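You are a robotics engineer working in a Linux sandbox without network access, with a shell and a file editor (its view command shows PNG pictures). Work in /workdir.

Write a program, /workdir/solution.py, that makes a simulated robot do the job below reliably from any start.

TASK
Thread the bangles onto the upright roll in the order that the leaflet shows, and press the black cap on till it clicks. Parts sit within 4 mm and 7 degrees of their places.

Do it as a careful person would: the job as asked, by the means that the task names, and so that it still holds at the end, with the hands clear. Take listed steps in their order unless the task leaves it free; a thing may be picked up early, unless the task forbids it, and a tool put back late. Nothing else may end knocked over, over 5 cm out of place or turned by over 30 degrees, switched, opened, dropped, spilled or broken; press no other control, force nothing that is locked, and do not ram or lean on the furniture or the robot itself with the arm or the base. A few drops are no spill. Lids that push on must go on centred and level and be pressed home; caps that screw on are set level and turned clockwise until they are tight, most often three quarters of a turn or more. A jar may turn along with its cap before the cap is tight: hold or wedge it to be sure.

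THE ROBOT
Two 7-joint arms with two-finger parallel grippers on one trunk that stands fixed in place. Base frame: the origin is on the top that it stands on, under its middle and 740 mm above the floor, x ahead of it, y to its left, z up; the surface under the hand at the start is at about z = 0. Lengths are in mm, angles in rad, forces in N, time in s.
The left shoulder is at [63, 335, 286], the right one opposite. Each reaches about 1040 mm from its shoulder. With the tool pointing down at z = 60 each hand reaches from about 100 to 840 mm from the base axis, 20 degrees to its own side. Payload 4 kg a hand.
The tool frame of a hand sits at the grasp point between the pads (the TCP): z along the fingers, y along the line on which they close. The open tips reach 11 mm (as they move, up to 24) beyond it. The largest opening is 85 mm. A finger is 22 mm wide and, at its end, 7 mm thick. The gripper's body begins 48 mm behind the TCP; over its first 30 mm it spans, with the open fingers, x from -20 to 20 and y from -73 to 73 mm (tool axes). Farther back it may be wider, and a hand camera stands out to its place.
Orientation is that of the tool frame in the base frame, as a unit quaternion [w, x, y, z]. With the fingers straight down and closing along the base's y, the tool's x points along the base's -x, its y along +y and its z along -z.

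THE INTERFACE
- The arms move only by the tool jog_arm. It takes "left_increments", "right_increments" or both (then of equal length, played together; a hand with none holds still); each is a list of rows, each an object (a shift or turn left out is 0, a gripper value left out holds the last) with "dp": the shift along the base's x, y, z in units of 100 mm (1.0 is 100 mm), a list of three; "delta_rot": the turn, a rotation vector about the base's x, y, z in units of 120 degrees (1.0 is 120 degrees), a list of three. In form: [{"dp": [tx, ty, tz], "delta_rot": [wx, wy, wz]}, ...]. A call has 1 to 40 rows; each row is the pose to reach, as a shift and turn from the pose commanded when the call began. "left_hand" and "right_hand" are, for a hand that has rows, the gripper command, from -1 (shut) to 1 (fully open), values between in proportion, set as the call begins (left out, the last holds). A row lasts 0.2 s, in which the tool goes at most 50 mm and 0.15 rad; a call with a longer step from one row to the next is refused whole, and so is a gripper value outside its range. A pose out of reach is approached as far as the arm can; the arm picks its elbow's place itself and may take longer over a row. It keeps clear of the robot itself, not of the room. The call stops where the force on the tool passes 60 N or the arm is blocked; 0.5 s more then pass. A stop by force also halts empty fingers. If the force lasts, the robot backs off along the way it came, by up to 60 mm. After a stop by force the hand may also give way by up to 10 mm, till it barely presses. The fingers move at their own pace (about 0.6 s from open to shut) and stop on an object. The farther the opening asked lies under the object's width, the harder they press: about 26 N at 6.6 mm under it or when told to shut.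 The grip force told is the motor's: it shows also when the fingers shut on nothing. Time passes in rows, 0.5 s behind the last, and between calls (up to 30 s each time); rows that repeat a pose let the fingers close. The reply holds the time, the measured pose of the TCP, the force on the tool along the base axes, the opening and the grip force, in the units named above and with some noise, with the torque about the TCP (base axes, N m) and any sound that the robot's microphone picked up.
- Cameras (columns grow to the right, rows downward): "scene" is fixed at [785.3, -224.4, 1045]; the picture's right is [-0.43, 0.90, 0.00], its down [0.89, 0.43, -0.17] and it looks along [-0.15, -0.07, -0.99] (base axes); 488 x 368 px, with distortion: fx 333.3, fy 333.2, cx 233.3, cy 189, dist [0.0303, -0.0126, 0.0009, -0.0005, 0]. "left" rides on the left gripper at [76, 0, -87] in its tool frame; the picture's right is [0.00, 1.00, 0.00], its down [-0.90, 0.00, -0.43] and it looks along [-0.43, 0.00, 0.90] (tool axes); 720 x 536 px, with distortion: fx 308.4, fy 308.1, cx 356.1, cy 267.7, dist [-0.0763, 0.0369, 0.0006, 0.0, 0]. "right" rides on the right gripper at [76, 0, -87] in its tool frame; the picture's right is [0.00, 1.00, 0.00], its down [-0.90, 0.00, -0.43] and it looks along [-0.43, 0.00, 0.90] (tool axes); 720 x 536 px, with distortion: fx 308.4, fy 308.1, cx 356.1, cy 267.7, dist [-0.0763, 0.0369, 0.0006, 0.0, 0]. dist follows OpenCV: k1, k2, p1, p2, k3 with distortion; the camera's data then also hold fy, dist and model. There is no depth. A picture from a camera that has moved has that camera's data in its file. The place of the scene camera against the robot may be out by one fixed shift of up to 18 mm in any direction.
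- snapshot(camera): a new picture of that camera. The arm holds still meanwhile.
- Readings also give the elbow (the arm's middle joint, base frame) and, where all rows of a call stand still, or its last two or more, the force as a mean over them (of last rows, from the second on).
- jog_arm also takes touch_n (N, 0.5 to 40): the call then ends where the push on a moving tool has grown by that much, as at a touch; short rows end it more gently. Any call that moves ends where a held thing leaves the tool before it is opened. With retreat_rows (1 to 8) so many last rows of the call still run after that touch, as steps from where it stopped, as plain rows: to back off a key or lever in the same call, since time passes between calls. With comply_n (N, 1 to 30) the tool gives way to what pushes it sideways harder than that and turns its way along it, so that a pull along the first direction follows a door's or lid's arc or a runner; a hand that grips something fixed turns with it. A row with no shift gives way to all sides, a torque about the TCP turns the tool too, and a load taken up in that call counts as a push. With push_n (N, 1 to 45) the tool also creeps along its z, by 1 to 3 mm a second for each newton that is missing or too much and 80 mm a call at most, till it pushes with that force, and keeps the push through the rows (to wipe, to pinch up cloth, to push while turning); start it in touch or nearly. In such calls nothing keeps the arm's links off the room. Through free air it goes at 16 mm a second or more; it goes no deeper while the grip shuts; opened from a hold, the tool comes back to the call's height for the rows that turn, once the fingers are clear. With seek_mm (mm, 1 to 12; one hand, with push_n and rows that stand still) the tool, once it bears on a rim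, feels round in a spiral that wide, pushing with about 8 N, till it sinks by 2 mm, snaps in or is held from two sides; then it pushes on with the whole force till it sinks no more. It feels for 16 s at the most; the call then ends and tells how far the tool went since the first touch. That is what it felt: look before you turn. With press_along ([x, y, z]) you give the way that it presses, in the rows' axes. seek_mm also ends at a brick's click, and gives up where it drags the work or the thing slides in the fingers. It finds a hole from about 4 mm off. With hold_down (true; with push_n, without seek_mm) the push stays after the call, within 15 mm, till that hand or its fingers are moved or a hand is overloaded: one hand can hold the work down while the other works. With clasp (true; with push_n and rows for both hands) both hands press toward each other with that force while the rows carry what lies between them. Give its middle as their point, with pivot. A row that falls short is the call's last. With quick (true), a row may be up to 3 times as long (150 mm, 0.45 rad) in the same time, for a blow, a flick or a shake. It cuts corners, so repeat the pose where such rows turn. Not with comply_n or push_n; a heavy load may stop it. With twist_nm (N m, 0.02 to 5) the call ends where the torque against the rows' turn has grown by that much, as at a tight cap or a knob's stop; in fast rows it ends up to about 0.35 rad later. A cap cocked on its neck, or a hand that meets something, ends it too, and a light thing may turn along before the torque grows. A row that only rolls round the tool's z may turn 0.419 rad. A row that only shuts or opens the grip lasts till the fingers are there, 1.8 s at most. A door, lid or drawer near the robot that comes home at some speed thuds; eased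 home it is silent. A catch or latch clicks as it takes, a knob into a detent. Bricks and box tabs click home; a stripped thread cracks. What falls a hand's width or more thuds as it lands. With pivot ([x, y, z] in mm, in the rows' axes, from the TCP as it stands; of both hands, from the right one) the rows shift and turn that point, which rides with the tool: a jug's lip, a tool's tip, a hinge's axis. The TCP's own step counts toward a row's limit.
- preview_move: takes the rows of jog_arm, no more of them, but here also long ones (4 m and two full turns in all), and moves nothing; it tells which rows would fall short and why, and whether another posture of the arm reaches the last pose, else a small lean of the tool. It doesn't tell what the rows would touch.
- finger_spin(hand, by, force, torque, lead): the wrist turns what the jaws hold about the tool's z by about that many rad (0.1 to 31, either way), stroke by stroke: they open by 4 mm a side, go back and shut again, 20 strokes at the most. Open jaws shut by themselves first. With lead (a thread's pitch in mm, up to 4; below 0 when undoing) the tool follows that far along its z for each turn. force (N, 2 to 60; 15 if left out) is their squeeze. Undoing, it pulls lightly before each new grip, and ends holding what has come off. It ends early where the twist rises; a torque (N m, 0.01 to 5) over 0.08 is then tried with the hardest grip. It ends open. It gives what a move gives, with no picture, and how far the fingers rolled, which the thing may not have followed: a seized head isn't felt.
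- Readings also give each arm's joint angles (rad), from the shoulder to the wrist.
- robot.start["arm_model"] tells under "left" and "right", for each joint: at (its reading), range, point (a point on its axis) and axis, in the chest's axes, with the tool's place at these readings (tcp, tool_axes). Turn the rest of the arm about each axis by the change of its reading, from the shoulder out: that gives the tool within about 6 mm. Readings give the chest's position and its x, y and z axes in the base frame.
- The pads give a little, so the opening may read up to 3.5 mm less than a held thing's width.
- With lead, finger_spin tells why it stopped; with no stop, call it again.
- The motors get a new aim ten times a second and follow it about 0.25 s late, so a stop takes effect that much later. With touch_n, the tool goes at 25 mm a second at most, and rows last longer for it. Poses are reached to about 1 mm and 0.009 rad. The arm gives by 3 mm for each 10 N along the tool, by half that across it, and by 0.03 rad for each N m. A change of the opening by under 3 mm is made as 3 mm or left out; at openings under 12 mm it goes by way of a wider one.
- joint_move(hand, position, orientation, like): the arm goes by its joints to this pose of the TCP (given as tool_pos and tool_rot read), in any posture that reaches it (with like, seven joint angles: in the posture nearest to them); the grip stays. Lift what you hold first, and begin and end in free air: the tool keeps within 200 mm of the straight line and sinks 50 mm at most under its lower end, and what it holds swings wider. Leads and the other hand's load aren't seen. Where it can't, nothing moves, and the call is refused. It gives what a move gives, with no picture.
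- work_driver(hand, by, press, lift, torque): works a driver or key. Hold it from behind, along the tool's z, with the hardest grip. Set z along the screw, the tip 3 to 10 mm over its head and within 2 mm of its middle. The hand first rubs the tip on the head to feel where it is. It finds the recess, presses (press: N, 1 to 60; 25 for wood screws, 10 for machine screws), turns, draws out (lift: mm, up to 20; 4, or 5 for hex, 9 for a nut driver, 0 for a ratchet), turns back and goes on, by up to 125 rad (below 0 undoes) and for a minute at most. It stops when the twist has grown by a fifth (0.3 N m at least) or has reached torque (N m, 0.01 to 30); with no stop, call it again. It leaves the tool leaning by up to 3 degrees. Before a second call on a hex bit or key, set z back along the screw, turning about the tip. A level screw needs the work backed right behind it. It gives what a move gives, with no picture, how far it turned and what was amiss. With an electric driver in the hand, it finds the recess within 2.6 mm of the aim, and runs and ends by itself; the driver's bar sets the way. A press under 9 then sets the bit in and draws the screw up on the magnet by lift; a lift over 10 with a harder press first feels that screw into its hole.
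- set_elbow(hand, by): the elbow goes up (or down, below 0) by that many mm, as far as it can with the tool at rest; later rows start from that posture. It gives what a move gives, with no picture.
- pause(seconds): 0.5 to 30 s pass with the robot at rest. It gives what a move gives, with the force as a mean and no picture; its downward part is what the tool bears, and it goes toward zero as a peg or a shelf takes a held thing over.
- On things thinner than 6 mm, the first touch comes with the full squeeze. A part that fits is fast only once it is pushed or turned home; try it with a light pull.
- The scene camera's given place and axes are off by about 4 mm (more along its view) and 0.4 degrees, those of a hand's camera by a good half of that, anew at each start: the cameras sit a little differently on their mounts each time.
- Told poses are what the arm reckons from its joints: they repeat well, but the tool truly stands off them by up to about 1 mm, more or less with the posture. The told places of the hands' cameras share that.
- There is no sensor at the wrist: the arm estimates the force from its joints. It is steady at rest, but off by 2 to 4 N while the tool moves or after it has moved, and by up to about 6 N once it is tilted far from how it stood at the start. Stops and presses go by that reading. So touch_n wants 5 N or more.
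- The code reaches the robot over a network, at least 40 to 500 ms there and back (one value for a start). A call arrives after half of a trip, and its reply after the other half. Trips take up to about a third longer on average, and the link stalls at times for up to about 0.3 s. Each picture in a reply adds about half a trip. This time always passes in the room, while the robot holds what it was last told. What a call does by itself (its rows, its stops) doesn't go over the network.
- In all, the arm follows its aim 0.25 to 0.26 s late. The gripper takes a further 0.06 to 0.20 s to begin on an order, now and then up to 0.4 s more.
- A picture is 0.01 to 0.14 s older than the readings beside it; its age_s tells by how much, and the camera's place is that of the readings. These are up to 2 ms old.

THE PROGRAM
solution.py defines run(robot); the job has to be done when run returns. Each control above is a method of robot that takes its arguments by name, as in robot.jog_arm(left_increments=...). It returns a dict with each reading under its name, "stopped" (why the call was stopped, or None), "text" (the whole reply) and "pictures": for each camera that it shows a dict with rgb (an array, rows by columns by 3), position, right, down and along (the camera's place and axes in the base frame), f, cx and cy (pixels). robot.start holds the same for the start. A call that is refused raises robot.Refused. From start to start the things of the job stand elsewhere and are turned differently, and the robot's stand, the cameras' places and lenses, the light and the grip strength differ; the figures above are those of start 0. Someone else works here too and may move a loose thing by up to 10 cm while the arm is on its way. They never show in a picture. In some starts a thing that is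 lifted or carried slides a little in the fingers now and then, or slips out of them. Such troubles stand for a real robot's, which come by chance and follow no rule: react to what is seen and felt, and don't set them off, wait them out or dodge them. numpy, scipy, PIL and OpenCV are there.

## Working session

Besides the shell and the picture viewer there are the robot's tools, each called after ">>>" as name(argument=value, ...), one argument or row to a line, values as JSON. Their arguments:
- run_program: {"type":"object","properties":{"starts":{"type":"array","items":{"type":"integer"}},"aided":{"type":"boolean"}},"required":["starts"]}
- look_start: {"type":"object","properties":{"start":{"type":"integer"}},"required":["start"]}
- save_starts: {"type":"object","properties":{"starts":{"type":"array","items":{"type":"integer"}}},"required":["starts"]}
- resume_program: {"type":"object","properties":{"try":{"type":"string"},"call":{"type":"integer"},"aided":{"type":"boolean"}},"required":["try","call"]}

Start 0 reads:
time: 0.0
left_tool_pos: [543.8, -19.2, 321.8]
left_tool_rot: [0.0, -0.001, 1.0, 0.0]
left_force: [0.0, 0.0, 0.0]
left_ft_torque: [0.0, 0.0, 0.0]
left_width: 85.3
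left_gripper_force: 0.0
left_joint angles: [0.52, 0.759, -0.305, 0.71, 0.209, 1.689, 2.421]
left_elbow: [313.0, 191.0, 592.1]
right_tool_pos: [398.5, -484.1, 344.6]
right_tool_rot: [-0.001, -0.002, 1.0, -0.001]
right_force: [0.0, 0.0, 0.0]
right_ft_torque: [0.0, 0.0, 0.0]
right_width: 85.3
right_gripper_force: 0.2
right_joint angles: [0.11, 0.155, 0.646, 1.595, -0.093, 1.424, -2.597]
right_elbow: [129.2, -329.2, 701.1]
chest position: [0.0, -0.1, 285.7]
chest axes: [[1.0, 0.0004, 0.0], [-0.0004, 1.0, 0.0], [0.0, 0.0, 1.0]]
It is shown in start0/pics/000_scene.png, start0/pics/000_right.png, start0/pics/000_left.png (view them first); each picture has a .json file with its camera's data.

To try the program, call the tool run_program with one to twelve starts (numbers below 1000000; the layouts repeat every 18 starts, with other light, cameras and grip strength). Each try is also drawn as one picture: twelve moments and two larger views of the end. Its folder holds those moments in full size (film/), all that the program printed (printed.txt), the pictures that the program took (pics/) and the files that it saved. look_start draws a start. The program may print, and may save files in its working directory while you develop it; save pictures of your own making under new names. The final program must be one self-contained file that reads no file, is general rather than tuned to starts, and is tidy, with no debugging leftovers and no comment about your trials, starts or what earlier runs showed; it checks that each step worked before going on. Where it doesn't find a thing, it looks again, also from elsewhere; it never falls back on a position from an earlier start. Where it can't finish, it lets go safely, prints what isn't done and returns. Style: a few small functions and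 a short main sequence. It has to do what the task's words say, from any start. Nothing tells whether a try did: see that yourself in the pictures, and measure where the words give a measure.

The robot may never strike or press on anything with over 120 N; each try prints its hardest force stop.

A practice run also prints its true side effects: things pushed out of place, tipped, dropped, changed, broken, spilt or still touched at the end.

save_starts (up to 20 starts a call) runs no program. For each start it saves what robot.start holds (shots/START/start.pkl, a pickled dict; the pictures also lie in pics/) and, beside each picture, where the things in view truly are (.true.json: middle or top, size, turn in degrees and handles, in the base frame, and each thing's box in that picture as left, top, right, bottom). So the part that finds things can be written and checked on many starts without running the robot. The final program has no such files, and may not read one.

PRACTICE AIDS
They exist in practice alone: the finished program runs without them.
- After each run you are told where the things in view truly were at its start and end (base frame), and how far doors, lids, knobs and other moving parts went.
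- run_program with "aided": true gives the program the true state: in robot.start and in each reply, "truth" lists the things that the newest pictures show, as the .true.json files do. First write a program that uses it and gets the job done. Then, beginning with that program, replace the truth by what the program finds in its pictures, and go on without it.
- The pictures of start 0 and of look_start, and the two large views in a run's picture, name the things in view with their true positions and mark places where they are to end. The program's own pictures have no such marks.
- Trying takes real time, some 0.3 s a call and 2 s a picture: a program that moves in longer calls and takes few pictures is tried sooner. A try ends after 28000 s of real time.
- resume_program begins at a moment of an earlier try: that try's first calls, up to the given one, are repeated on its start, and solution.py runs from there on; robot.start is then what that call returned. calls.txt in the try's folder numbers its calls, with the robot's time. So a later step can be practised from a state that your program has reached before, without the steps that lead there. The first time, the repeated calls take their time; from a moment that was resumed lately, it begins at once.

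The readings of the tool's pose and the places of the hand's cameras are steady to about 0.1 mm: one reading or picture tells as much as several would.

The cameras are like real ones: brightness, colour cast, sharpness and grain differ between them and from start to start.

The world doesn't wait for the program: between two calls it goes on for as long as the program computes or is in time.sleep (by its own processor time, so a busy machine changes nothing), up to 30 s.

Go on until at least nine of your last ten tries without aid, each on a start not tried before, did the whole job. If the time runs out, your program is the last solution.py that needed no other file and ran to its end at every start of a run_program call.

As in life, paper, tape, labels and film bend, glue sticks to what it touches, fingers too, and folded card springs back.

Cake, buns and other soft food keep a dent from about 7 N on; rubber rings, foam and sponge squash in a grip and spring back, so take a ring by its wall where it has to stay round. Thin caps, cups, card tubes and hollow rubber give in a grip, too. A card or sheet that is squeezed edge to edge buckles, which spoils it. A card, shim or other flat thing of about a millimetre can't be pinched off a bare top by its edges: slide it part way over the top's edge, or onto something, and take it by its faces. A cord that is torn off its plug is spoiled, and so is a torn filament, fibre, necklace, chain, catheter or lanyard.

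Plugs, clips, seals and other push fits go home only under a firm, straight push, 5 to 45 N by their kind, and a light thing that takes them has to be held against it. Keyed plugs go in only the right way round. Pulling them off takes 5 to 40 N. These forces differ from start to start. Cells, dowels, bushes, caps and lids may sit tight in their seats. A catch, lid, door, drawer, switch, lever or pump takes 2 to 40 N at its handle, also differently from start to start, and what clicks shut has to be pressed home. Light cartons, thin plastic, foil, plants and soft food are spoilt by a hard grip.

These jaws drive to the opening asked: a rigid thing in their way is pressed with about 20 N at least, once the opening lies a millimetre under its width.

```bash
cd /workdir; ls -laR . | head -50; cat start0/pics/*.json
```

```text
.:
total 16
drwxr-xr-x  4 agent agent 4096 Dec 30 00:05 .
drwxr-xr-x 22 root  root  4096 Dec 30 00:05 ..
drwxr-xr-x  2 agent agent 4096 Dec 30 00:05 pics
drwxr-xr-x  3 agent agent 4096 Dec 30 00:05 start0

./pics:
total 8
drwxr-xr-x 2 agent agent 4096 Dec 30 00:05 .
drwxr-xr-x 4 agent agent 4096 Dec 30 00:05 ..

./start0:
total 12
drwxr-xr-x 3 agent agent 4096 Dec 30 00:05 .
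drwxr-xr-x 4 agent agent 4096 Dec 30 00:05 ..
drwxr-xr-x 2 agent agent 4096 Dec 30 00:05 pics

./start0/pics:
total 1464
drwxr-xr-x 2 agent agent   4096 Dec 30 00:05 .
drwxr-xr-x 3 agent agent   4096 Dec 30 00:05 ..
-rw-r--r-- 1 agent agent    268 Jan  1  1970 000_left.json
-rw-r--r-- 1 agent agent 619542 Jan  1  1970 000_left.png
-rw-r--r-- 1 agent agent    269 Jan  1  1970 000_right.json
-rw-r--r-- 1 agent agent 525661 Jan  1  1970 000_right.png
-rw-r--r-- 1 agent agent    274 Jan  1  1970 000_scene.json
-rw-r--r-- 1 agent agent 325149 Jan  1  1970 000_scene.png
{"position": [467.6, -20.1, 409.2], "right": [-0.0001, 1.0, -0.0022], "down": [0.9017, 0.0011, 0.4322], "along": [0.4322, -0.0019, -0.9017], "f": 308.4, "cx": 356.1, "cy": 267.7, "fy": 308.1, "dist": [-0.0763, 0.0369, 0.0006, 0.0, 0], "model": "radial", "age_s": 0.03}{"position": [322.9, -484.7, 431.2], "right": [-0.0019, 1.0, -0.0024], "down": [0.9027, 0.0028, 0.4302], "along": [0.4302, -0.0014, -0.9027], "f": 308.4, "cx": 356.1, "cy": 267.7, "fy": 308.1, "dist": [-0.0763, 0.0369, 0.0006, 0.0, 0], "model": "radial", "age_s": 0.04}{"position": [785.3, -224.4, 1045.0], "right": [-0.433, 0.9014, 0.0], "down": [0.8884, 0.4268, -0.169], "along": [-0.1523, -0.0732, -0.9856], "f": 333.3, "cx": 233.3, "cy": 189.0, "fy": 333.2, "dist": [0.0303, -0.0126, 0.0009, -0.0005, 0], "model": "radial", "age_s": 0.039}
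```

View /workdir/start0/pics/000_scene.png

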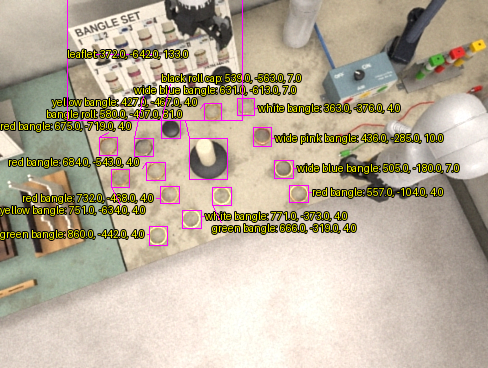

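View /workdir/start0/pics/000_right.png

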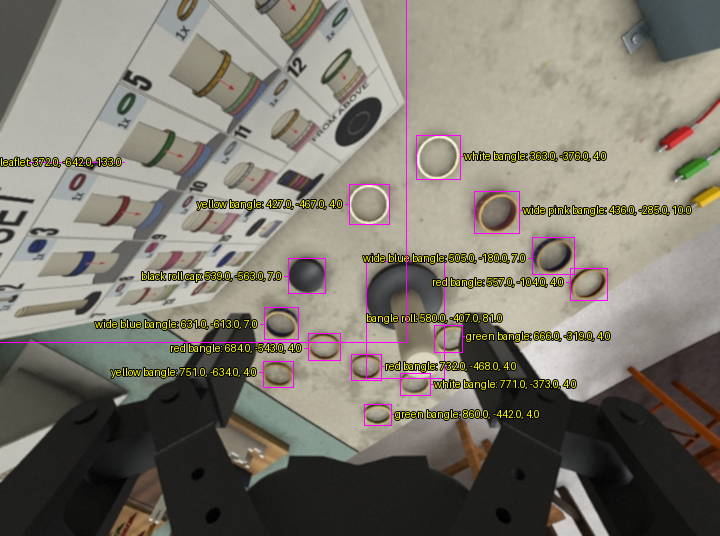

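View /workdir/start0/pics/000_left.png

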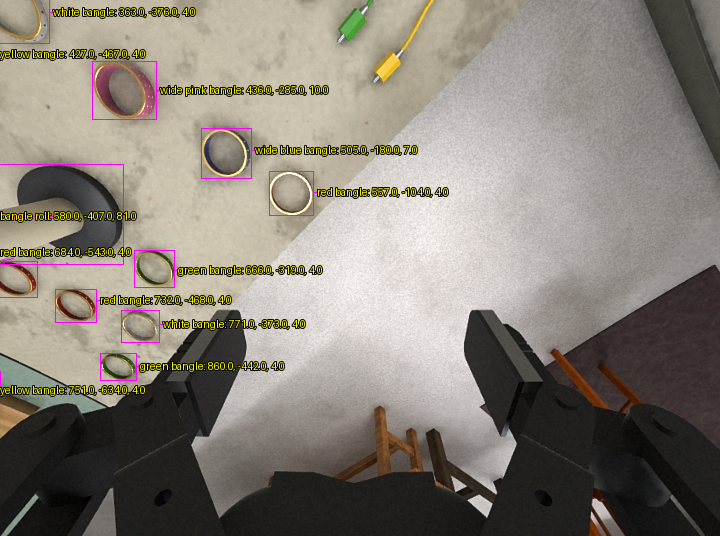

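>>> save_starts(
  starts=[0,1,2,3,4,5,6,7,8,9,10,11,12,13,14,15,16,17],
)

```text
shots/0: start.pkl, pics/000_scene.true.json, pics/000_right.true.json, pics/000_left.true.json
shots/1: start.pkl, pics/000_scene.true.json, pics/000_right.true.json, pics/000_left.true.json
shots/2: start.pkl, pics/000_scene.true.json, pics/000_right.true.json, pics/000_left.true.json
shots/3: start.pkl, pics/000_scene.true.json, pics/000_right.true.json, pics/000_left.true.json
shots/4: start.pkl, pics/000_scene.true.json, pics/000_right.true.json, pics/000_left.true.json
shots/5: start.pkl, pics/000_scene.true.json, pics/000_right.true.json, pics/000_left.true.json
shots/6: start.pkl, pics/000_scene.true.json, pics/000_right.true.json, pics/000_left.true.json
shots/7: start.pkl, pics/000_scene.true.json, pics/000_right.true.json, pics/000_left.true.json
shots/8: start.pkl, pics/000_scene.true.json, pics/000_right.true.json, pics/000_left.true.json
shots/9: start.pkl, pics/000_scene.true.json, pics/000_right.true.json, pics/000_left.true.json
shots/10: start.pkl, pics/000_scene.true.json, pics/000_right.true.json, pics/000_left.true.json
shots/11: start.pkl, pics/000_scene.true.json, pics/000_right.true.json, pics/000_left.true.json
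shots/12: start.pkl, pics/000_scene.true.json, pics/000_right.true.json, pics/000_left.true.json
shots/13: start.pkl, pics/000_scene.true.json, pics/000_right.true.json, pics/000_left.true.json
shots/14: start.pkl, pics/000_scene.true.json, pics/000_right.true.json, pics/000_left.true.json
shots/15: start.pkl, pics/000_scene.true.json, pics/000_right.true.json, pics/000_left.true.json
shots/16: start.pkl, pics/000_scene.true.json, pics/000_right.true.json, pics/000_left.true.json
shots/17: start.pkl, pics/000_scene.true.json, pics/000_right.true.json, pics/000_left.true.json
```

```bash
cd /workdir; ls -R shots | head -40; nproc; free -g; python3 -c "import cv2,scipy,numpy,sys;print(cv2.__version__,scipy.__version__,numpy.__version__,sys.version)"; pip list 2>/dev/null
```

```text
shots:
0
1
10
11
12
13
14
15
16
17
2
3
4
5
6
7
8
9

shots/0:
pics
start.pkl

shots/0/pics:
000_left.json
000_left.png
000_left.true.json
000_right.json
000_right.png
000_right.true.json
000_scene.json
000_scene.png
000_scene.true.json

shots/1:
pics
start.pkl

shots/1/pics:
2
               total        used        free      shared  buff/cache   available
Mem:               3           0           3           0           0           3
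Swap:              0           0           0
4.12.0 1.16.1 2.3.5 3.13.15 (main, Aug  5 2026, 12:25:43) [GCC 15.3.0]
```

```bash
cd /workdir; cat shots/0/pics/000_scene.true.json; echo; python3 -c "
import pickle
d=pickle.load(open('shots/0/start.pkl','rb'))
for k,v in d.items():
    if k=='pictures':
        for c,p in v.items(): print(c,{a:(b if a!='rgb' else b.shape) for a,b in p.items()})
    else: print(k,':',v)
"
```

```text
{"time_s": 0.0, "things": [{"name": "bangle roll", "centre": [580.0, -407.0, 81.0], "size": [124.0, 124.0, 161.0], "yaw": 135.0, "tilt": 0, "foot_top_z": [0.0, 161.0], "box": [189, 138, 227, 179]}, {"name": "wide blue bangle", "centre": [505.0, -180.0, 7.0], "size": [56.0, 56.0, 14.0], "yaw": -62.0, "tilt": 0, "foot_top_z": [0.0, 14.0], "box": [274, 160, 293, 178]}, {"name": "red bangle", "centre": [684.0, -543.0, 4.0], "size": [56.0, 56.0, 8.0], "yaw": 17.0, "tilt": 0, "foot_top_z": [0.0, 8.0], "box": [146, 162, 165, 180]}, {"name": "green bangle", "centre": [860.0, -442.0, 4.0], "size": [56.0, 56.0, 8.0], "yaw": -58.0, "tilt": 0, "foot_top_z": [0.0, 8.0], "box": [149, 226, 167, 245]}, {"name": "yellow bangle", "centre": [427.0, -467.0, 4.0], "size": [56.0, 56.0, 8.0], "yaw": 18.0, "tilt": 0, "foot_top_z": [0.0, 8.0], "box": [204, 103, 221, 120]}, {"name": "white bangle", "centre": [771.0, -373.0, 4.0], "size": [56.0, 56.0, 8.0], "yaw": 26.0, "tilt": 0, "foot_top_z": [0.0, 8.0], "box": [182, 210, 201, 228]}, {"name": "red bangle", "centre": [732.0, -468.0, 4.0], "size": [56.0, 56.0, 8.0], "yaw": -35.0, "tilt": 0, "foot_top_z": [0.0, 8.0], "box": [160, 186, 179, 203]}, {"name": "wide pink bangle", "centre": [436.0, -285.0, 10.0], "size": [56.0, 56.0, 20.0], "yaw": -55.0, "tilt": 0, "foot_top_z": [0.0, 20.0], "box": [253, 127, 271, 146]}, {"name":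 "red bangle", "centre": [675.0, -719.0, 4.0], "size": [56.0, 56.0, 8.0], "yaw": 5.0, "tilt": 0, "foot_top_z": [0.0, 8.0], "box": [99, 137, 117, 155]}, {"name": "white bangle", "centre": [363.0, -376.0, 4.0], "size": [56.0, 56.0, 8.0], "yaw": 173.0, "tilt": 0, "foot_top_z": [0.0, 8.0], "box": [237, 98, 254, 115]}, {"name": "yellow bangle", "centre": [751.0, -634.0, 4.0], "size": [56.0, 56.0, 8.0], "yaw": -157.0, "tilt": 0, "foot_top_z": [0.0, 8.0], "box": [111, 169, 129, 187]}, {"name": "green bangle", "centre": [666.0, -319.0, 4.0], "size": [56.0, 56.0, 8.0], "yaw": 141.0, "tilt": 0, "foot_top_z": [0.0, 8.0], "box": [212, 187, 231, 205]}, {"name": "red bangle", "centre": [557.0, -104.0, 4.0], "size": [56.0, 56.0, 8.0], "yaw": -177.0, "tilt": 0, "foot_top_z": [0.0, 8.0], "box": [289, 185, 308, 202]}, {"name": "wide blue bangle", "centre": [631.0, -613.0, 7.0], "size": [56.0, 56.0, 14.0], "yaw": -42.0, "tilt": 0, "foot_top_z": [0.0, 14.0], "box": [134, 138, 153, 156]}, {"name": "black roll cap", "centre": [539.0, -563.0, 7.0], "size": [56.0, 56.0, 14.0], "yaw": -155.0, "tilt": 0, "foot_top_z": [0.0, 14.0], "box": [161, 120, 180, 138]}, {"name": "leaflet", "centre": [372.0, -642.0, 133.0], "size": [420.0, 193.0, 265.0], "yaw": 134.0, "tilt": 0, "foot_top_z": [0.0, 265.0], "box": [67, -7, 242, 120]}]}
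stopped : None
text : time: 0.0
left_tool_pos: [543.8, -19.2, 321.8]
left_tool_rot: [0.0, -0.001, 1.0, 0.0]
left_force: [0.0, 0.0, 0.0]
left_ft_torque: [0.0, 0.0, 0.0]
left_width: 85.3
left_gripper_force: 0.0
left_joint angles: [0.52, 0.759, -0.305, 0.71, 0.209, 1.689, 2.421]
left_elbow: [313.0, 191.0, 592.1]
right_tool_pos: [398.5, -484.1, 344.6]
right_tool_rot: [-0.001, -0.002, 1.0, -0.001]
right_force: [0.0, 0.0, 0.0]
right_ft_torque: [0.0, 0.0, 0.0]
right_width: 85.3
right_gripper_force: 0.2
right_joint angles: [0.11, 0.155, 0.646, 1.595, -0.093, 1.424, -2.597]
right_elbow: [129.2, -329.2, 701.1]
chest position: [0.0, -0.1, 285.7]
chest axes: [[1.0, 0.0004, 0.0], [-0.0004, 1.0, 0.0], [0.0, 0.0, 1.0]]
time : 0.0
left_tool_pos : [543.8, -19.2, 321.8]
left_tool_rot : [0.0, -0.001, 1.0, 0.0]
left_force : [0.0, 0.0, 0.0]
left_ft_torque : [0.0, 0.0, 0.0]
left_width : 85.3
left_gripper_force : 0.0
left_joint angles : [0.52, 0.759, -0.305, 0.71, 0.209, 1.689, 2.421]
left_elbow : [313.0, 191.0, 592.1]
right_tool_pos : [398.5, -484.1, 344.6]
right_tool_rot : [-0.001, -0.002, 1.0, -0.001]
right_force : [0.0, 0.0, 0.0]
right_ft_torque : [0.0, 0.0, 0.0]
right_width : 85.3
right_gripper_force : 0.2
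right_joint angles : [0.11, 0.155, 0.646, 1.595, -0.093, 1.424, -2.597]
right_elbow : [129.2, -329.2, 701.1]
chest position : [0.0, -0.1, 285.7]
chest axes : [[1.0, 0.0004, 0.0], [-0.0004, 1.0, 0.0], [0.0, 0.0, 1.0]]
scene {'position': array([ 785.3, -224.4, 1045. ]), 'right': array([-0.433 ,  0.9014,  0.    ]), 'down': array([ 0.8884,  0.4268, -0.169 ]), 'along': array([-0.1523, -0.0732, -0.9856]), 'f': 333.3, 'cx': 233.3, 'cy': 189.0, 'fy': 333.2, 'dist': array([ 0.0303, -0.0126,  0.0009, -0.0005,  0.    ]), 'model': 'radial', 'age_s': 0.039, 'rgb': (368, 488, 3)}
right {'position': array([ 322.9, -484.7,  431.2]), 'right': array([-0.0019,  1.    , -0.0024]), 'down': array([0.9027, 0.0028, 0.4302]), 'along': array([ 0.4302, -0.0014, -0.9027]), 'f': 308.4, 'cx': 356.1, 'cy': 267.7, 'fy': 308.1, 'dist': array([-0.0763,  0.0369,  0.0006,  0.    ,  0.    ]), 'model': 'radial', 'age_s': 0.04, 'rgb': (536, 720, 3)}
left {'position': array([467.6, -20.1, 409.2]), 'right': array([-1.0e-04,  1.0e+00, -2.2e-03]), 'down': array([0.9017, 0.0011, 0.4322]), 'along': array([ 0.4322, -0.0019, -0.9017]), 'f': 308.4, 'cx': 356.1, 'cy': 267.7, 'fy': 308.1, 'dist': array([-0.0763,  0.0369,  0.0006,  0.    ,  0.    ]), 'model': 'radial', 'age_s': 0.03, 'rgb': (536, 720, 3)}
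arm_model : {'left': {'at': [0.52046, 0.76009, -0.30508, 0.71087, 0.20996, 1.69035, 2.42147], 'range': [[-3.05433, 3.05433], [-2.19911, 2.19911], [-3.05433, 3.05433], [0.03491, 2.53073], [-3.05433, 3.05433], [-2.04204, 2.04204], [-3.05433, 3.05433]], 'point': [[60.0, 330.0, -128.3], [62.7, 334.7, 0.0], [191.6, 268.1, 152.5], [313.1, 191.5, 306.3], [464.6, 50.5, 332.7], [543.6, -18.9, 345.5], [543.6, -19.1, 178.0]], 'axis': [[0.0, 0.0, -1.0], [0.4973, 0.8676, 0.0], [0.5977, -0.3426, 0.7248], [0.6632, 0.7192, -0.207], [0.7468, -0.654, 0.1204], [0.6588, 0.7523, -0.0001], [0.0008, -0.0008, -1.0]], 'slides': [False, False, False, False, False, False, False], 'tcp': [543.7, -19.3, 36.0], 'tool_axes': [[-1.0, -0.0008, -0.0008], [-0.0008, 1.0, -0.0008], [0.0008, -0.0008, -1.0]]}, 'right': {'at': [0.10996, 0.15533, 0.6449, 1.59453, -0.0925, 1.42419, -2.59618], 'range': [[-3.05433, 3.05433], [-2.19911, 2.19911], [-3.05433, 3.05433], [0.03491, 2.53073], [-3.05433, 3.05433], [-2.04204, 2.04204], [-3.05433, 3.05433]], 'point': [[60.0, -330.0, -128.3], [60.6, -335.3, 0.0], [93.7, -338.1, 207.9], [129.2, -329.1, 415.1], [308.9, -430.1, 383.9], [398.7, -484.1, 368.3], [398.5, -484.1, 200.9]], 'axis': [[0.0, 0.0, 1.0], [-0.1097, 0.994, 0.0], [-0.1539, -0.017, -0.9879], [0.5027, 0.8595, -0.0931], [-0.8468, 0.5112, 0.147], [0.5166, 0.8562, -0.0017], [0.0017, 0.001, 1.0]], 'slides': [False, False, False, False, False, False, False], 'tcp': [398.3, -484.3, 58.8], 'tool_axes': [[-1.0, -0.0025, 0.0017], [-0.0025, 1.0, -0.001], [-0.0017, -0.001, -1.0]]}}
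```

```bash
cd /workdir; mkdir -p v; python3 -c "
import cv2,numpy as np
for g in range(2):
    ims=[cv2.imread(f'shots/{i}/pics/000_scene.png') for i in range(g*9,g*9+9)]
    print([i.shape for i in ims])
    ims=[cv2.resize(i,(600,450),interpolation=cv2.INTER_CUBIC) for i in ims]
    cv2.imwrite(f'v/scenes{g}.png',np.vstack([np.hstack(ims[r*3:r*3+3]) for r in range(3)]))
"
```

```text
[(368, 488, 3), (368, 488, 3), (368, 488, 3), (368, 488, 3), (368, 488, 3), (368, 488, 3), (368, 488, 3), (368, 488, 3), (368, 488, 3)]
[(368, 488, 3), (368, 488, 3), (368, 488, 3), (368, 488, 3), (368, 488, 3), (368, 488, 3), (368, 488, 3), (368, 488, 3), (368, 488, 3)]
```

View /workdir/v/scenes0.png

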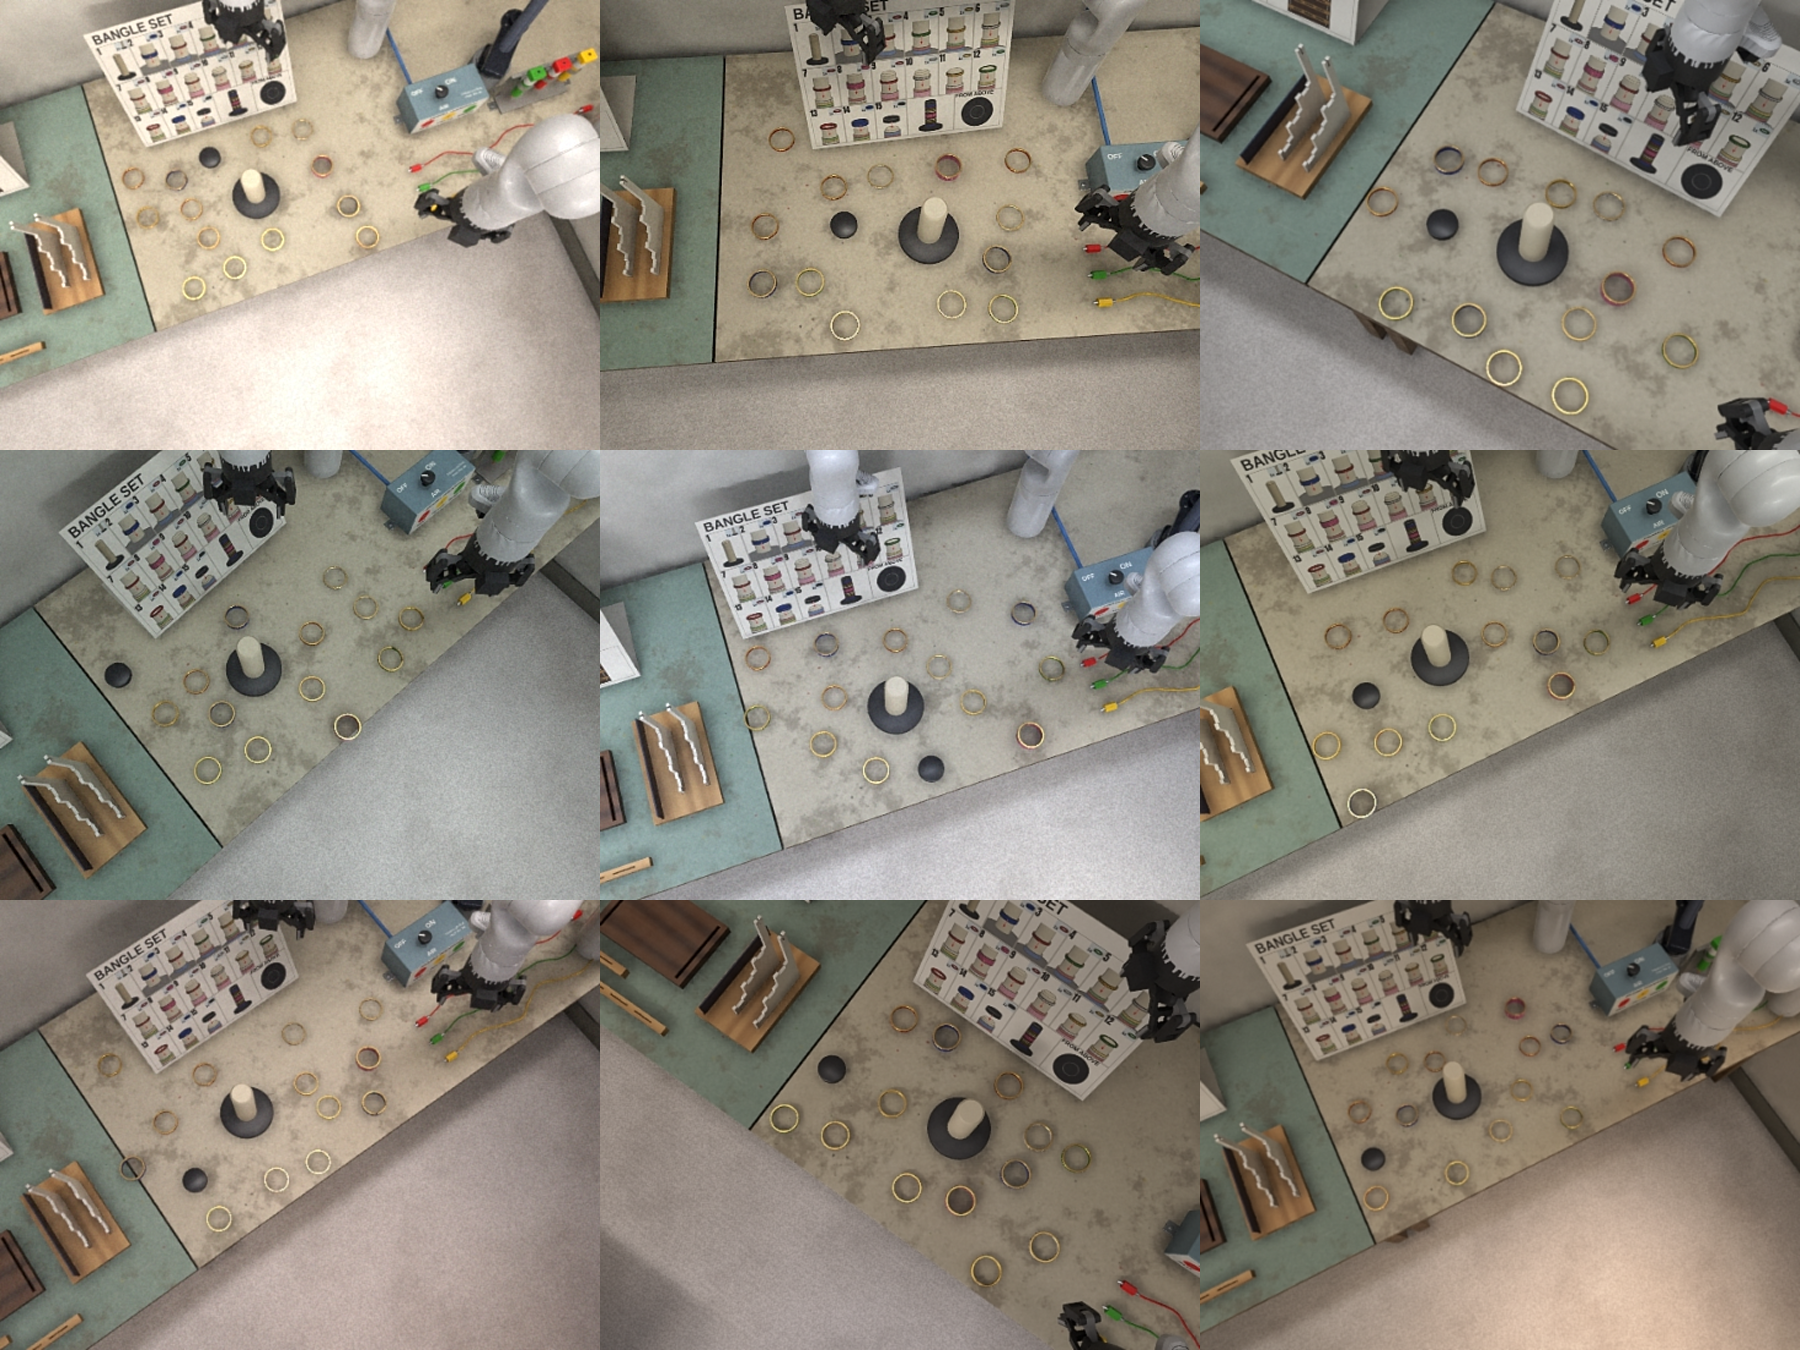

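View /workdir/v/scenes1.png

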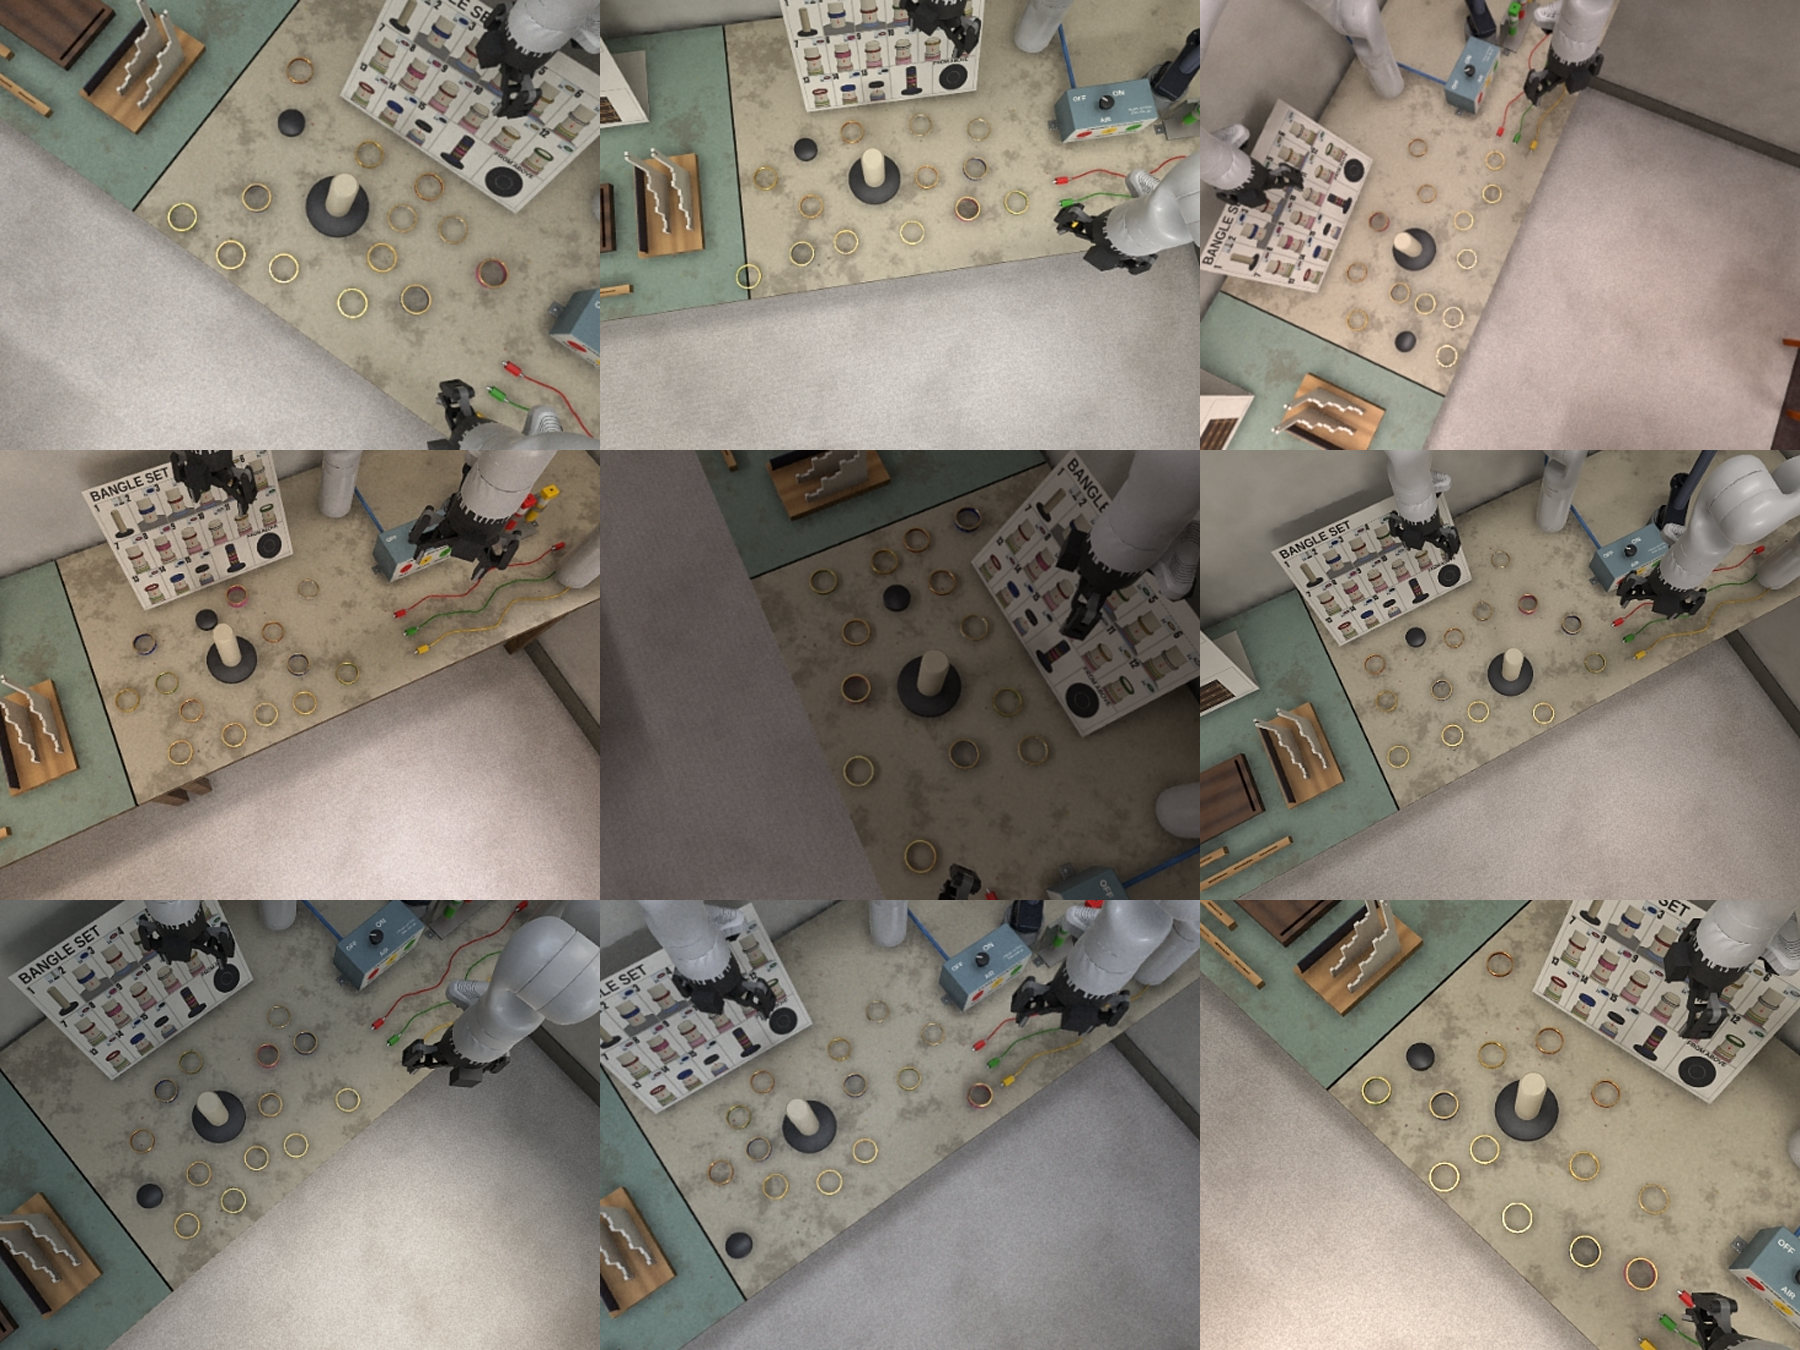

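```bash
cd /workdir; python3 -c "
import json,pickle,collections
for i in range(18):
    d=pickle.load(open(f'shots/{i}/start.pkl','rb'))
    T={}
    for c in ['scene','left','right']:
        for t in json.load(open(f'shots/{i}/pics/000_{c}.true.json'))['things']: T[(t['name'],tuple(t['centre']))]=t
    print(i,'L',d['left_tool_pos'],d['left_tool_rot'],'R',d['right_tool_pos'],d['right_tool_rot'],'cam',d['pictures']['scene']['position'],'chest',d['chest position'])
    print('   ',[(t['name'],t['centre'],t['size'],t['yaw']) for t in T.values() if t['name'] in('leaflet','bangle roll') or 'cap' in t['name']])
    print('   ',dict(collections.Counter((t['name'].replace(' bangle',''),t['size'][0],t['size'][2]) for t in T.values() if t['name'].endswith('bangle'))))
"
```

```text
0 L [543.8, -19.2, 321.8] [0.0, -0.001, 1.0, 0.0] R [398.5, -484.1, 344.6] [-0.001, -0.002, 1.0, -0.001] cam [ 785.3 -224.4 1045. ] chest [0.0, -0.1, 285.7]
    [('bangle roll', [580.0, -407.0, 81.0], [124.0, 124.0, 161.0], 135.0), ('black roll cap', [539.0, -563.0, 7.0], [56.0, 56.0, 14.0], -155.0), ('leaflet', [372.0, -642.0, 133.0], [420.0, 193.0, 265.0], 134.0)]
    {('wide blue', 56.0, 14.0): 2, ('red', 56.0, 8.0): 4, ('green', 56.0, 8.0): 2, ('yellow', 56.0, 8.0): 2, ('white', 56.0, 8.0): 2, ('wide pink', 56.0, 20.0): 1}
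1 L [452.1, -82.9, 294.3] [0.0, 0.0, 1.0, 0.0] R [448.0, -604.8, 299.8] [0.001, 0.0, 1.0, 0.0] cam [ 829.1 -190.6 1003.6] chest [-0.5, -0.7, 285.7]
    [('bangle roll', [531.0, -334.0, 81.0], [124.0, 124.0, 161.0], -155.0), ('black roll cap', [629.0, -479.0, 7.0], [56.0, 56.0, 14.0], -55.0), ('leaflet', [323.0, -582.0, 133.0], [420.0, 193.0, 265.0], 138.0)]
    {('wide blue', 56.0, 14.0): 2, ('red', 56.0, 8.0): 4, ('green', 56.0, 8.0): 2, ('yellow', 56.0, 8.0): 2, ('white', 56.0, 8.0): 2, ('wide pink', 56.0, 20.0): 1}
2 L [542.9, -15.8, 315.2] [0.0, 0.0, 1.0, 0.0] R [424.2, -462.3, 289.3] [0.001, 0.0, 1.0, 0.0] cam [804.5 -81.3 991.3] chest [-0.5, -0.7, 286.0]
    [('bangle roll', [611.0, -419.0, 81.0], [124.0, 124.0, 161.0], 140.0), ('black roll cap', [745.0, -515.0, 7.0], [56.0, 56.0, 14.0], -84.0), ('leaflet', [337.0, -606.0, 133.0], [420.0, 193.0, 265.0], 130.0)]
    {('wide blue', 56.0, 14.0): 2, ('red', 56.0, 8.0): 4, ('green', 56.0, 8.0): 2, ('yellow', 56.0, 8.0): 2, ('white', 56.0, 8.0): 2, ('wide pink', 56.0, 20.0): 1}
3 L [535.5, -91.7, 298.0] [0.0, 0.0, 1.0, 0.0] R [415.1, -451.5, 302.5] [-0.001, 0.0, 1.0, 0.0] cam [ 910.5 -357.4 1020.7] chest [-0.6, -0.5, 285.8]
    [('bangle roll', [616.0, -452.0, 81.0], [124.0, 124.0, 161.0], 133.0), ('black roll cap', [651.0, -749.0, 7.0], [56.0, 56.0, 14.0], 144.0), ('leaflet', [338.0, -618.0, 133.0], [420.0, 193.0, 265.0], 140.0)]
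    {('wide blue', 56.0, 14.0): 2, ('red', 56.0, 8.0): 4, ('green', 56.0, 8.0): 2, ('yellow', 56.0, 8.0): 2, ('white', 56.0, 8.0): 2, ('wide pink', 56.0, 20.0): 1}
4 L [452.2, -84.2, 314.6] [0.0, 0.0, 1.0, 0.0] R [461.9, -597.1, 295.2] [0.0, 0.0, 1.0, 0.0] cam [ 939.2 -260.6 1353.2] chest [-0.5, -0.8, 285.7]
    [('bangle roll', [620.0, -407.0, 81.0], [124.0, 124.0, 161.0], 135.0), ('black roll cap', [711.0, -278.0, 7.0], [56.0, 56.0, 14.0], -30.0), ('leaflet', [414.0, -703.0, 133.0], [420.0, 193.0, 265.0], 134.0)]
    {('wide blue', 56.0, 14.0): 2, ('red', 56.0, 8.0): 4, ('green', 56.0, 8.0): 2, ('yellow', 56.0, 8.0): 2, ('white', 56.0, 8.0): 2, ('wide pink', 56.0, 20.0): 1}
5 L [453.8, -81.0, 286.8] [0.001, 0.0, 1.0, -0.001] R [402.4, -480.6, 290.9] [0.001, -0.001, 1.0, 0.001] cam [ 836.9 -238.6 1040.7] chest [0.1, -0.1, 285.9]
    [('bangle roll', [603.0, -416.0, 81.0], [124.0, 124.0, 161.0], 133.0), ('black roll cap', [732.0, -533.0, 7.0], [56.0, 56.0, 14.0], -126.0), ('leaflet', [351.0, -645.0, 133.0], [420.0, 193.0, 265.0], 131.0)]
    {('wide blue', 56.0, 14.0): 2, ('red', 56.0, 8.0): 4, ('green', 56.0, 8.0): 2, ('yellow', 56.0, 8.0): 2, ('white', 56.0, 8.0): 2, ('wide pink', 56.0, 20.0): 1}
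6 L [457.3, -43.8, 378.4] [0.0, -0.001, 1.0, 0.0] R [359.4, -407.1, 359.3] [0.0, -0.001, 1.0, -0.001] cam [ 984.7 -276.8 1394.8] chest [-0.7, -0.5, 285.9]
    [('bangle roll', [627.0, -438.0, 81.0], [124.0, 124.0, 161.0], 117.0), ('black roll cap', [803.0, -525.0, 7.0], [56.0, 56.0, 14.0], -74.0), ('leaflet', [350.0, -589.0, 133.0], [420.0, 193.0, 265.0], 136.0)]
    {('wide blue', 56.0, 14.0): 2, ('red', 56.0, 8.0): 4, ('green', 56.0, 8.0): 2, ('yellow', 56.0, 8.0): 2, ('white', 56.0, 8.0): 2, ('wide pink', 56.0, 20.0): 1}
7 L [542.4, -38.7, 291.8] [0.0, -0.001, 1.0, 0.0] R [365.1, -493.7, 342.6] [0.0, -0.001, 1.0, 0.0] cam [ 750.6 -245.  1057.6] chest [0.1, 0.0, 285.8]
    [('bangle roll', [587.0, -412.0, 81.0], [124.0, 124.0, 161.0], 134.0), ('black roll cap', [815.0, -573.0, 7.0], [56.0, 56.0, 14.0], -19.0), ('leaflet', [408.0, -646.0, 133.0], [420.0, 193.0, 265.0], 133.0)]
    {('wide blue', 56.0, 14.0): 2, ('red', 56.0, 8.0): 4, ('green', 56.0, 8.0): 2, ('yellow', 56.0, 8.0): 2, ('white', 56.0, 8.0): 2, ('wide pink', 56.0, 20.0): 1}
8 L [541.9, -40.0, 313.8] [0.0, 0.001, 1.0, -0.001] R [404.6, -513.6, 296.8] [0.001, 0.0, 1.0, 0.0] cam [ 947.2 -230.7 1016.1] chest [-0.5, -0.8, 286.0]
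    [('bangle roll', [597.0, -422.0, 81.0], [124.0, 124.0, 161.0], 135.0), ('black roll cap', [813.0, -559.0, 7.0], [56.0, 56.0, 14.0], -37.0), ('leaflet', [403.0, -707.0, 133.0], [420.0, 193.0, 265.0], 133.0)]
    {('wide blue', 56.0, 14.0): 2, ('red', 56.0, 8.0): 4, ('green', 56.0, 8.0): 2, ('yellow', 56.0, 8.0): 2, ('white', 56.0, 8.0): 2, ('wide pink', 56.0, 20.0): 1}
9 L [543.1, -25.7, 300.8] [0.0, -0.001, 1.0, -0.001] R [379.5, -499.1, 316.9] [0.0, -0.001, 1.0, 0.0] cam [ 730.8 -191.8 1074.7] chest [-0.3, -0.6, 285.7]
    [('bangle roll', [597.0, -421.0, 81.0], [124.0, 124.0, 161.0], 135.0), ('black roll cap', [657.0, -608.0, 7.0], [56.0, 56.0, 14.0], -26.0), ('leaflet', [334.0, -567.0, 133.0], [420.0, 193.0, 265.0], 134.0)]
    {('wide blue', 56.0, 14.0): 2, ('red', 56.0, 8.0): 4, ('green', 56.0, 8.0): 2, ('yellow', 56.0, 8.0): 2, ('white', 56.0, 8.0): 2, ('wide pink', 56.0, 20.0): 1}
10 L [543.0, -10.8, 308.6] [0.0, -0.001, 1.0, 0.0] R [391.8, -428.5, 318.7] [0.001, -0.001, 1.0, -0.001] cam [ 820.9 -207.8 1066.8] chest [-0.6, -0.8, 285.9]
    [('bangle roll', [597.0, -421.0, 81.0], [124.0, 124.0, 161.0], 135.0), ('black roll cap', [637.0, -599.0, 7.0], [56.0, 56.0, 14.0], -38.0), ('leaflet', [344.0, -575.0, 133.0], [420.0, 193.0, 265.0], 134.0)]
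    {('wide blue', 56.0, 14.0): 2, ('red', 56.0, 8.0): 4, ('green', 56.0, 8.0): 2, ('yellow', 56.0, 8.0): 2, ('white', 56.0, 8.0): 2, ('wide pink', 56.0, 20.0): 1}
11 L [459.8, -1.3, 375.2] [0.0, -0.001, 1.0, -0.001] R [425.1, -620.7, 293.4] [0.0, -0.001, 1.0, 0.0] cam [ 791.6 -283.1 1060.1] chest [-0.4, -0.6, 285.7]
    [('bangle roll', [587.0, -427.0, 81.0], [124.0, 124.0, 161.0], 134.0), ('black roll cap', [821.0, -531.0, 7.0], [56.0, 56.0, 14.0], -54.0), ('leaflet', [384.0, -662.0, 133.0], [420.0, 193.0, 265.0], 141.0)]
    {('wide blue', 56.0, 14.0): 2, ('red', 56.0, 8.0): 4, ('green', 56.0, 8.0): 2, ('yellow', 56.0, 8.0): 2, ('white', 56.0, 8.0): 2, ('wide pink', 56.0, 20.0): 1}
12 L [457.9, -50.1, 393.7] [0.001, -0.002, 1.0, 0.0] R [435.8, -466.5, 347.0] [0.0, -0.001, 1.0, 0.0] cam [ 927.  -159.4  979.5] chest [0.1, -0.1, 285.7]
    [('bangle roll', [604.0, -416.0, 81.0], [124.0, 124.0, 161.0], 60.0), ('black roll cap', [525.0, -519.0, 7.0], [56.0, 56.0, 14.0], 153.0), ('leaflet', [339.0, -599.0, 133.0], [420.0, 193.0, 265.0], 135.0)]
    {('wide blue', 56.0, 14.0): 2, ('red', 56.0, 8.0): 4, ('green', 56.0, 8.0): 2, ('yellow', 56.0, 8.0): 2, ('white', 56.0, 8.0): 2, ('wide pink', 56.0, 20.0): 1}
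13 L [459.4, -20.0, 393.1] [0.0, 0.0, 1.0, 0.0] R [417.1, -468.1, 369.2] [0.0, -0.001, 1.0, 0.0] cam [ 553.3  -84.9 1048.1] chest [0.1, -0.1, 285.7]
    [('bangle roll', [570.0, -390.0, 81.0], [124.0, 124.0, 161.0], 142.0), ('black roll cap', [695.0, -544.0, 7.0], [56.0, 56.0, 14.0], -17.0), ('leaflet', [358.0, -610.0, 133.0], [420.0, 193.0, 265.0], 138.0)]
    {('wide blue', 56.0, 14.0): 2, ('red', 56.0, 8.0): 4, ('green', 56.0, 8.0): 2, ('yellow', 56.0, 8.0): 2, ('white', 56.0, 8.0): 2, ('wide pink', 56.0, 20.0): 1}
14 L [452.9, -78.6, 331.4] [0.001, -0.001, 1.0, -0.001] R [428.8, -555.5, 284.4] [0.0, 0.0, 1.0, 0.0] cam [ 872.8 -279.9 1092.1] chest [-0.5, -0.7, 285.7]
    [('bangle roll', [570.0, -312.0, 81.0], [124.0, 124.0, 161.0], -42.0), ('black roll cap', [545.0, -595.0, 7.0], [56.0, 56.0, 14.0], -140.0), ('leaflet', [412.0, -713.0, 133.0], [420.0, 193.0, 265.0], 136.0)]
    {('wide blue', 56.0, 14.0): 2, ('red', 56.0, 8.0): 4, ('green', 56.0, 8.0): 2, ('yellow', 56.0, 8.0): 2, ('white', 56.0, 8.0): 2, ('wide pink', 56.0, 20.0): 1}
15 L [543.8, -10.9, 315.7] [0.0, -0.002, 1.0, 0.0] R [378.6, -441.6, 308.0] [0.0, -0.001, 1.0, 0.0] cam [ 784.3 -238.7 1033.1] chest [0.1, -0.1, 285.8]
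    [('bangle roll', [598.0, -421.0, 81.0], [124.0, 124.0, 161.0], 135.0), ('black roll cap', [794.0, -556.0, 7.0], [56.0, 56.0, 14.0], -65.0), ('leaflet', [318.0, -593.0, 133.0], [420.0, 193.0, 265.0], 133.0)]
    {('wide blue', 56.0, 14.0): 2, ('red', 56.0, 8.0): 4, ('green', 56.0, 8.0): 2, ('yellow', 56.0, 8.0): 2, ('white', 56.0, 8.0): 2, ('wide pink', 56.0, 20.0): 1}
16 L [459.6, -13.0, 393.0] [0.0, 0.001, 1.0, 0.0] R [484.8, -517.8, 327.3] [0.0, 0.0, 1.0, 0.0] cam [ 813.5 -218.8 1041.1] chest [-0.5, -0.5, 285.8]
    [('bangle roll', [600.0, -424.0, 81.0], [124.0, 124.0, 161.0], 136.0), ('black roll cap', [885.0, -521.0, 7.0], [56.0, 56.0, 14.0], -20.0), ('leaflet', [416.0, -689.0, 133.0], [420.0, 193.0, 265.0], 132.0)]
    {('wide blue', 56.0, 14.0): 2, ('red', 56.0, 8.0): 4, ('green', 56.0, 8.0): 2, ('yellow', 56.0, 8.0): 2, ('white', 56.0, 8.0): 2, ('wide pink', 56.0, 20.0): 1}
17 L [459.8, -13.7, 381.2] [0.0, -0.001, 1.0, 0.0] R [410.8, -473.4, 351.5] [0.0, -0.001, 1.0, 0.0] cam [ 695.3 -101.7 1072.2] chest [-0.4, -0.7, 285.8]
    [('bangle roll', [604.0, -424.0, 81.0], [124.0, 124.0, 161.0], 135.0), ('black roll cap', [810.0, -542.0, 7.0], [56.0, 56.0, 14.0], 5.0), ('leaflet', [355.0, -631.0, 133.0], [420.0, 193.0, 265.0], 143.0)]
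    {('wide blue', 56.0, 14.0): 2, ('red', 56.0, 8.0): 4, ('green', 56.0, 8.0): 2, ('yellow', 56.0, 8.0): 2, ('white', 56.0, 8.0): 2, ('wide pink', 56.0, 20.0): 1}
```

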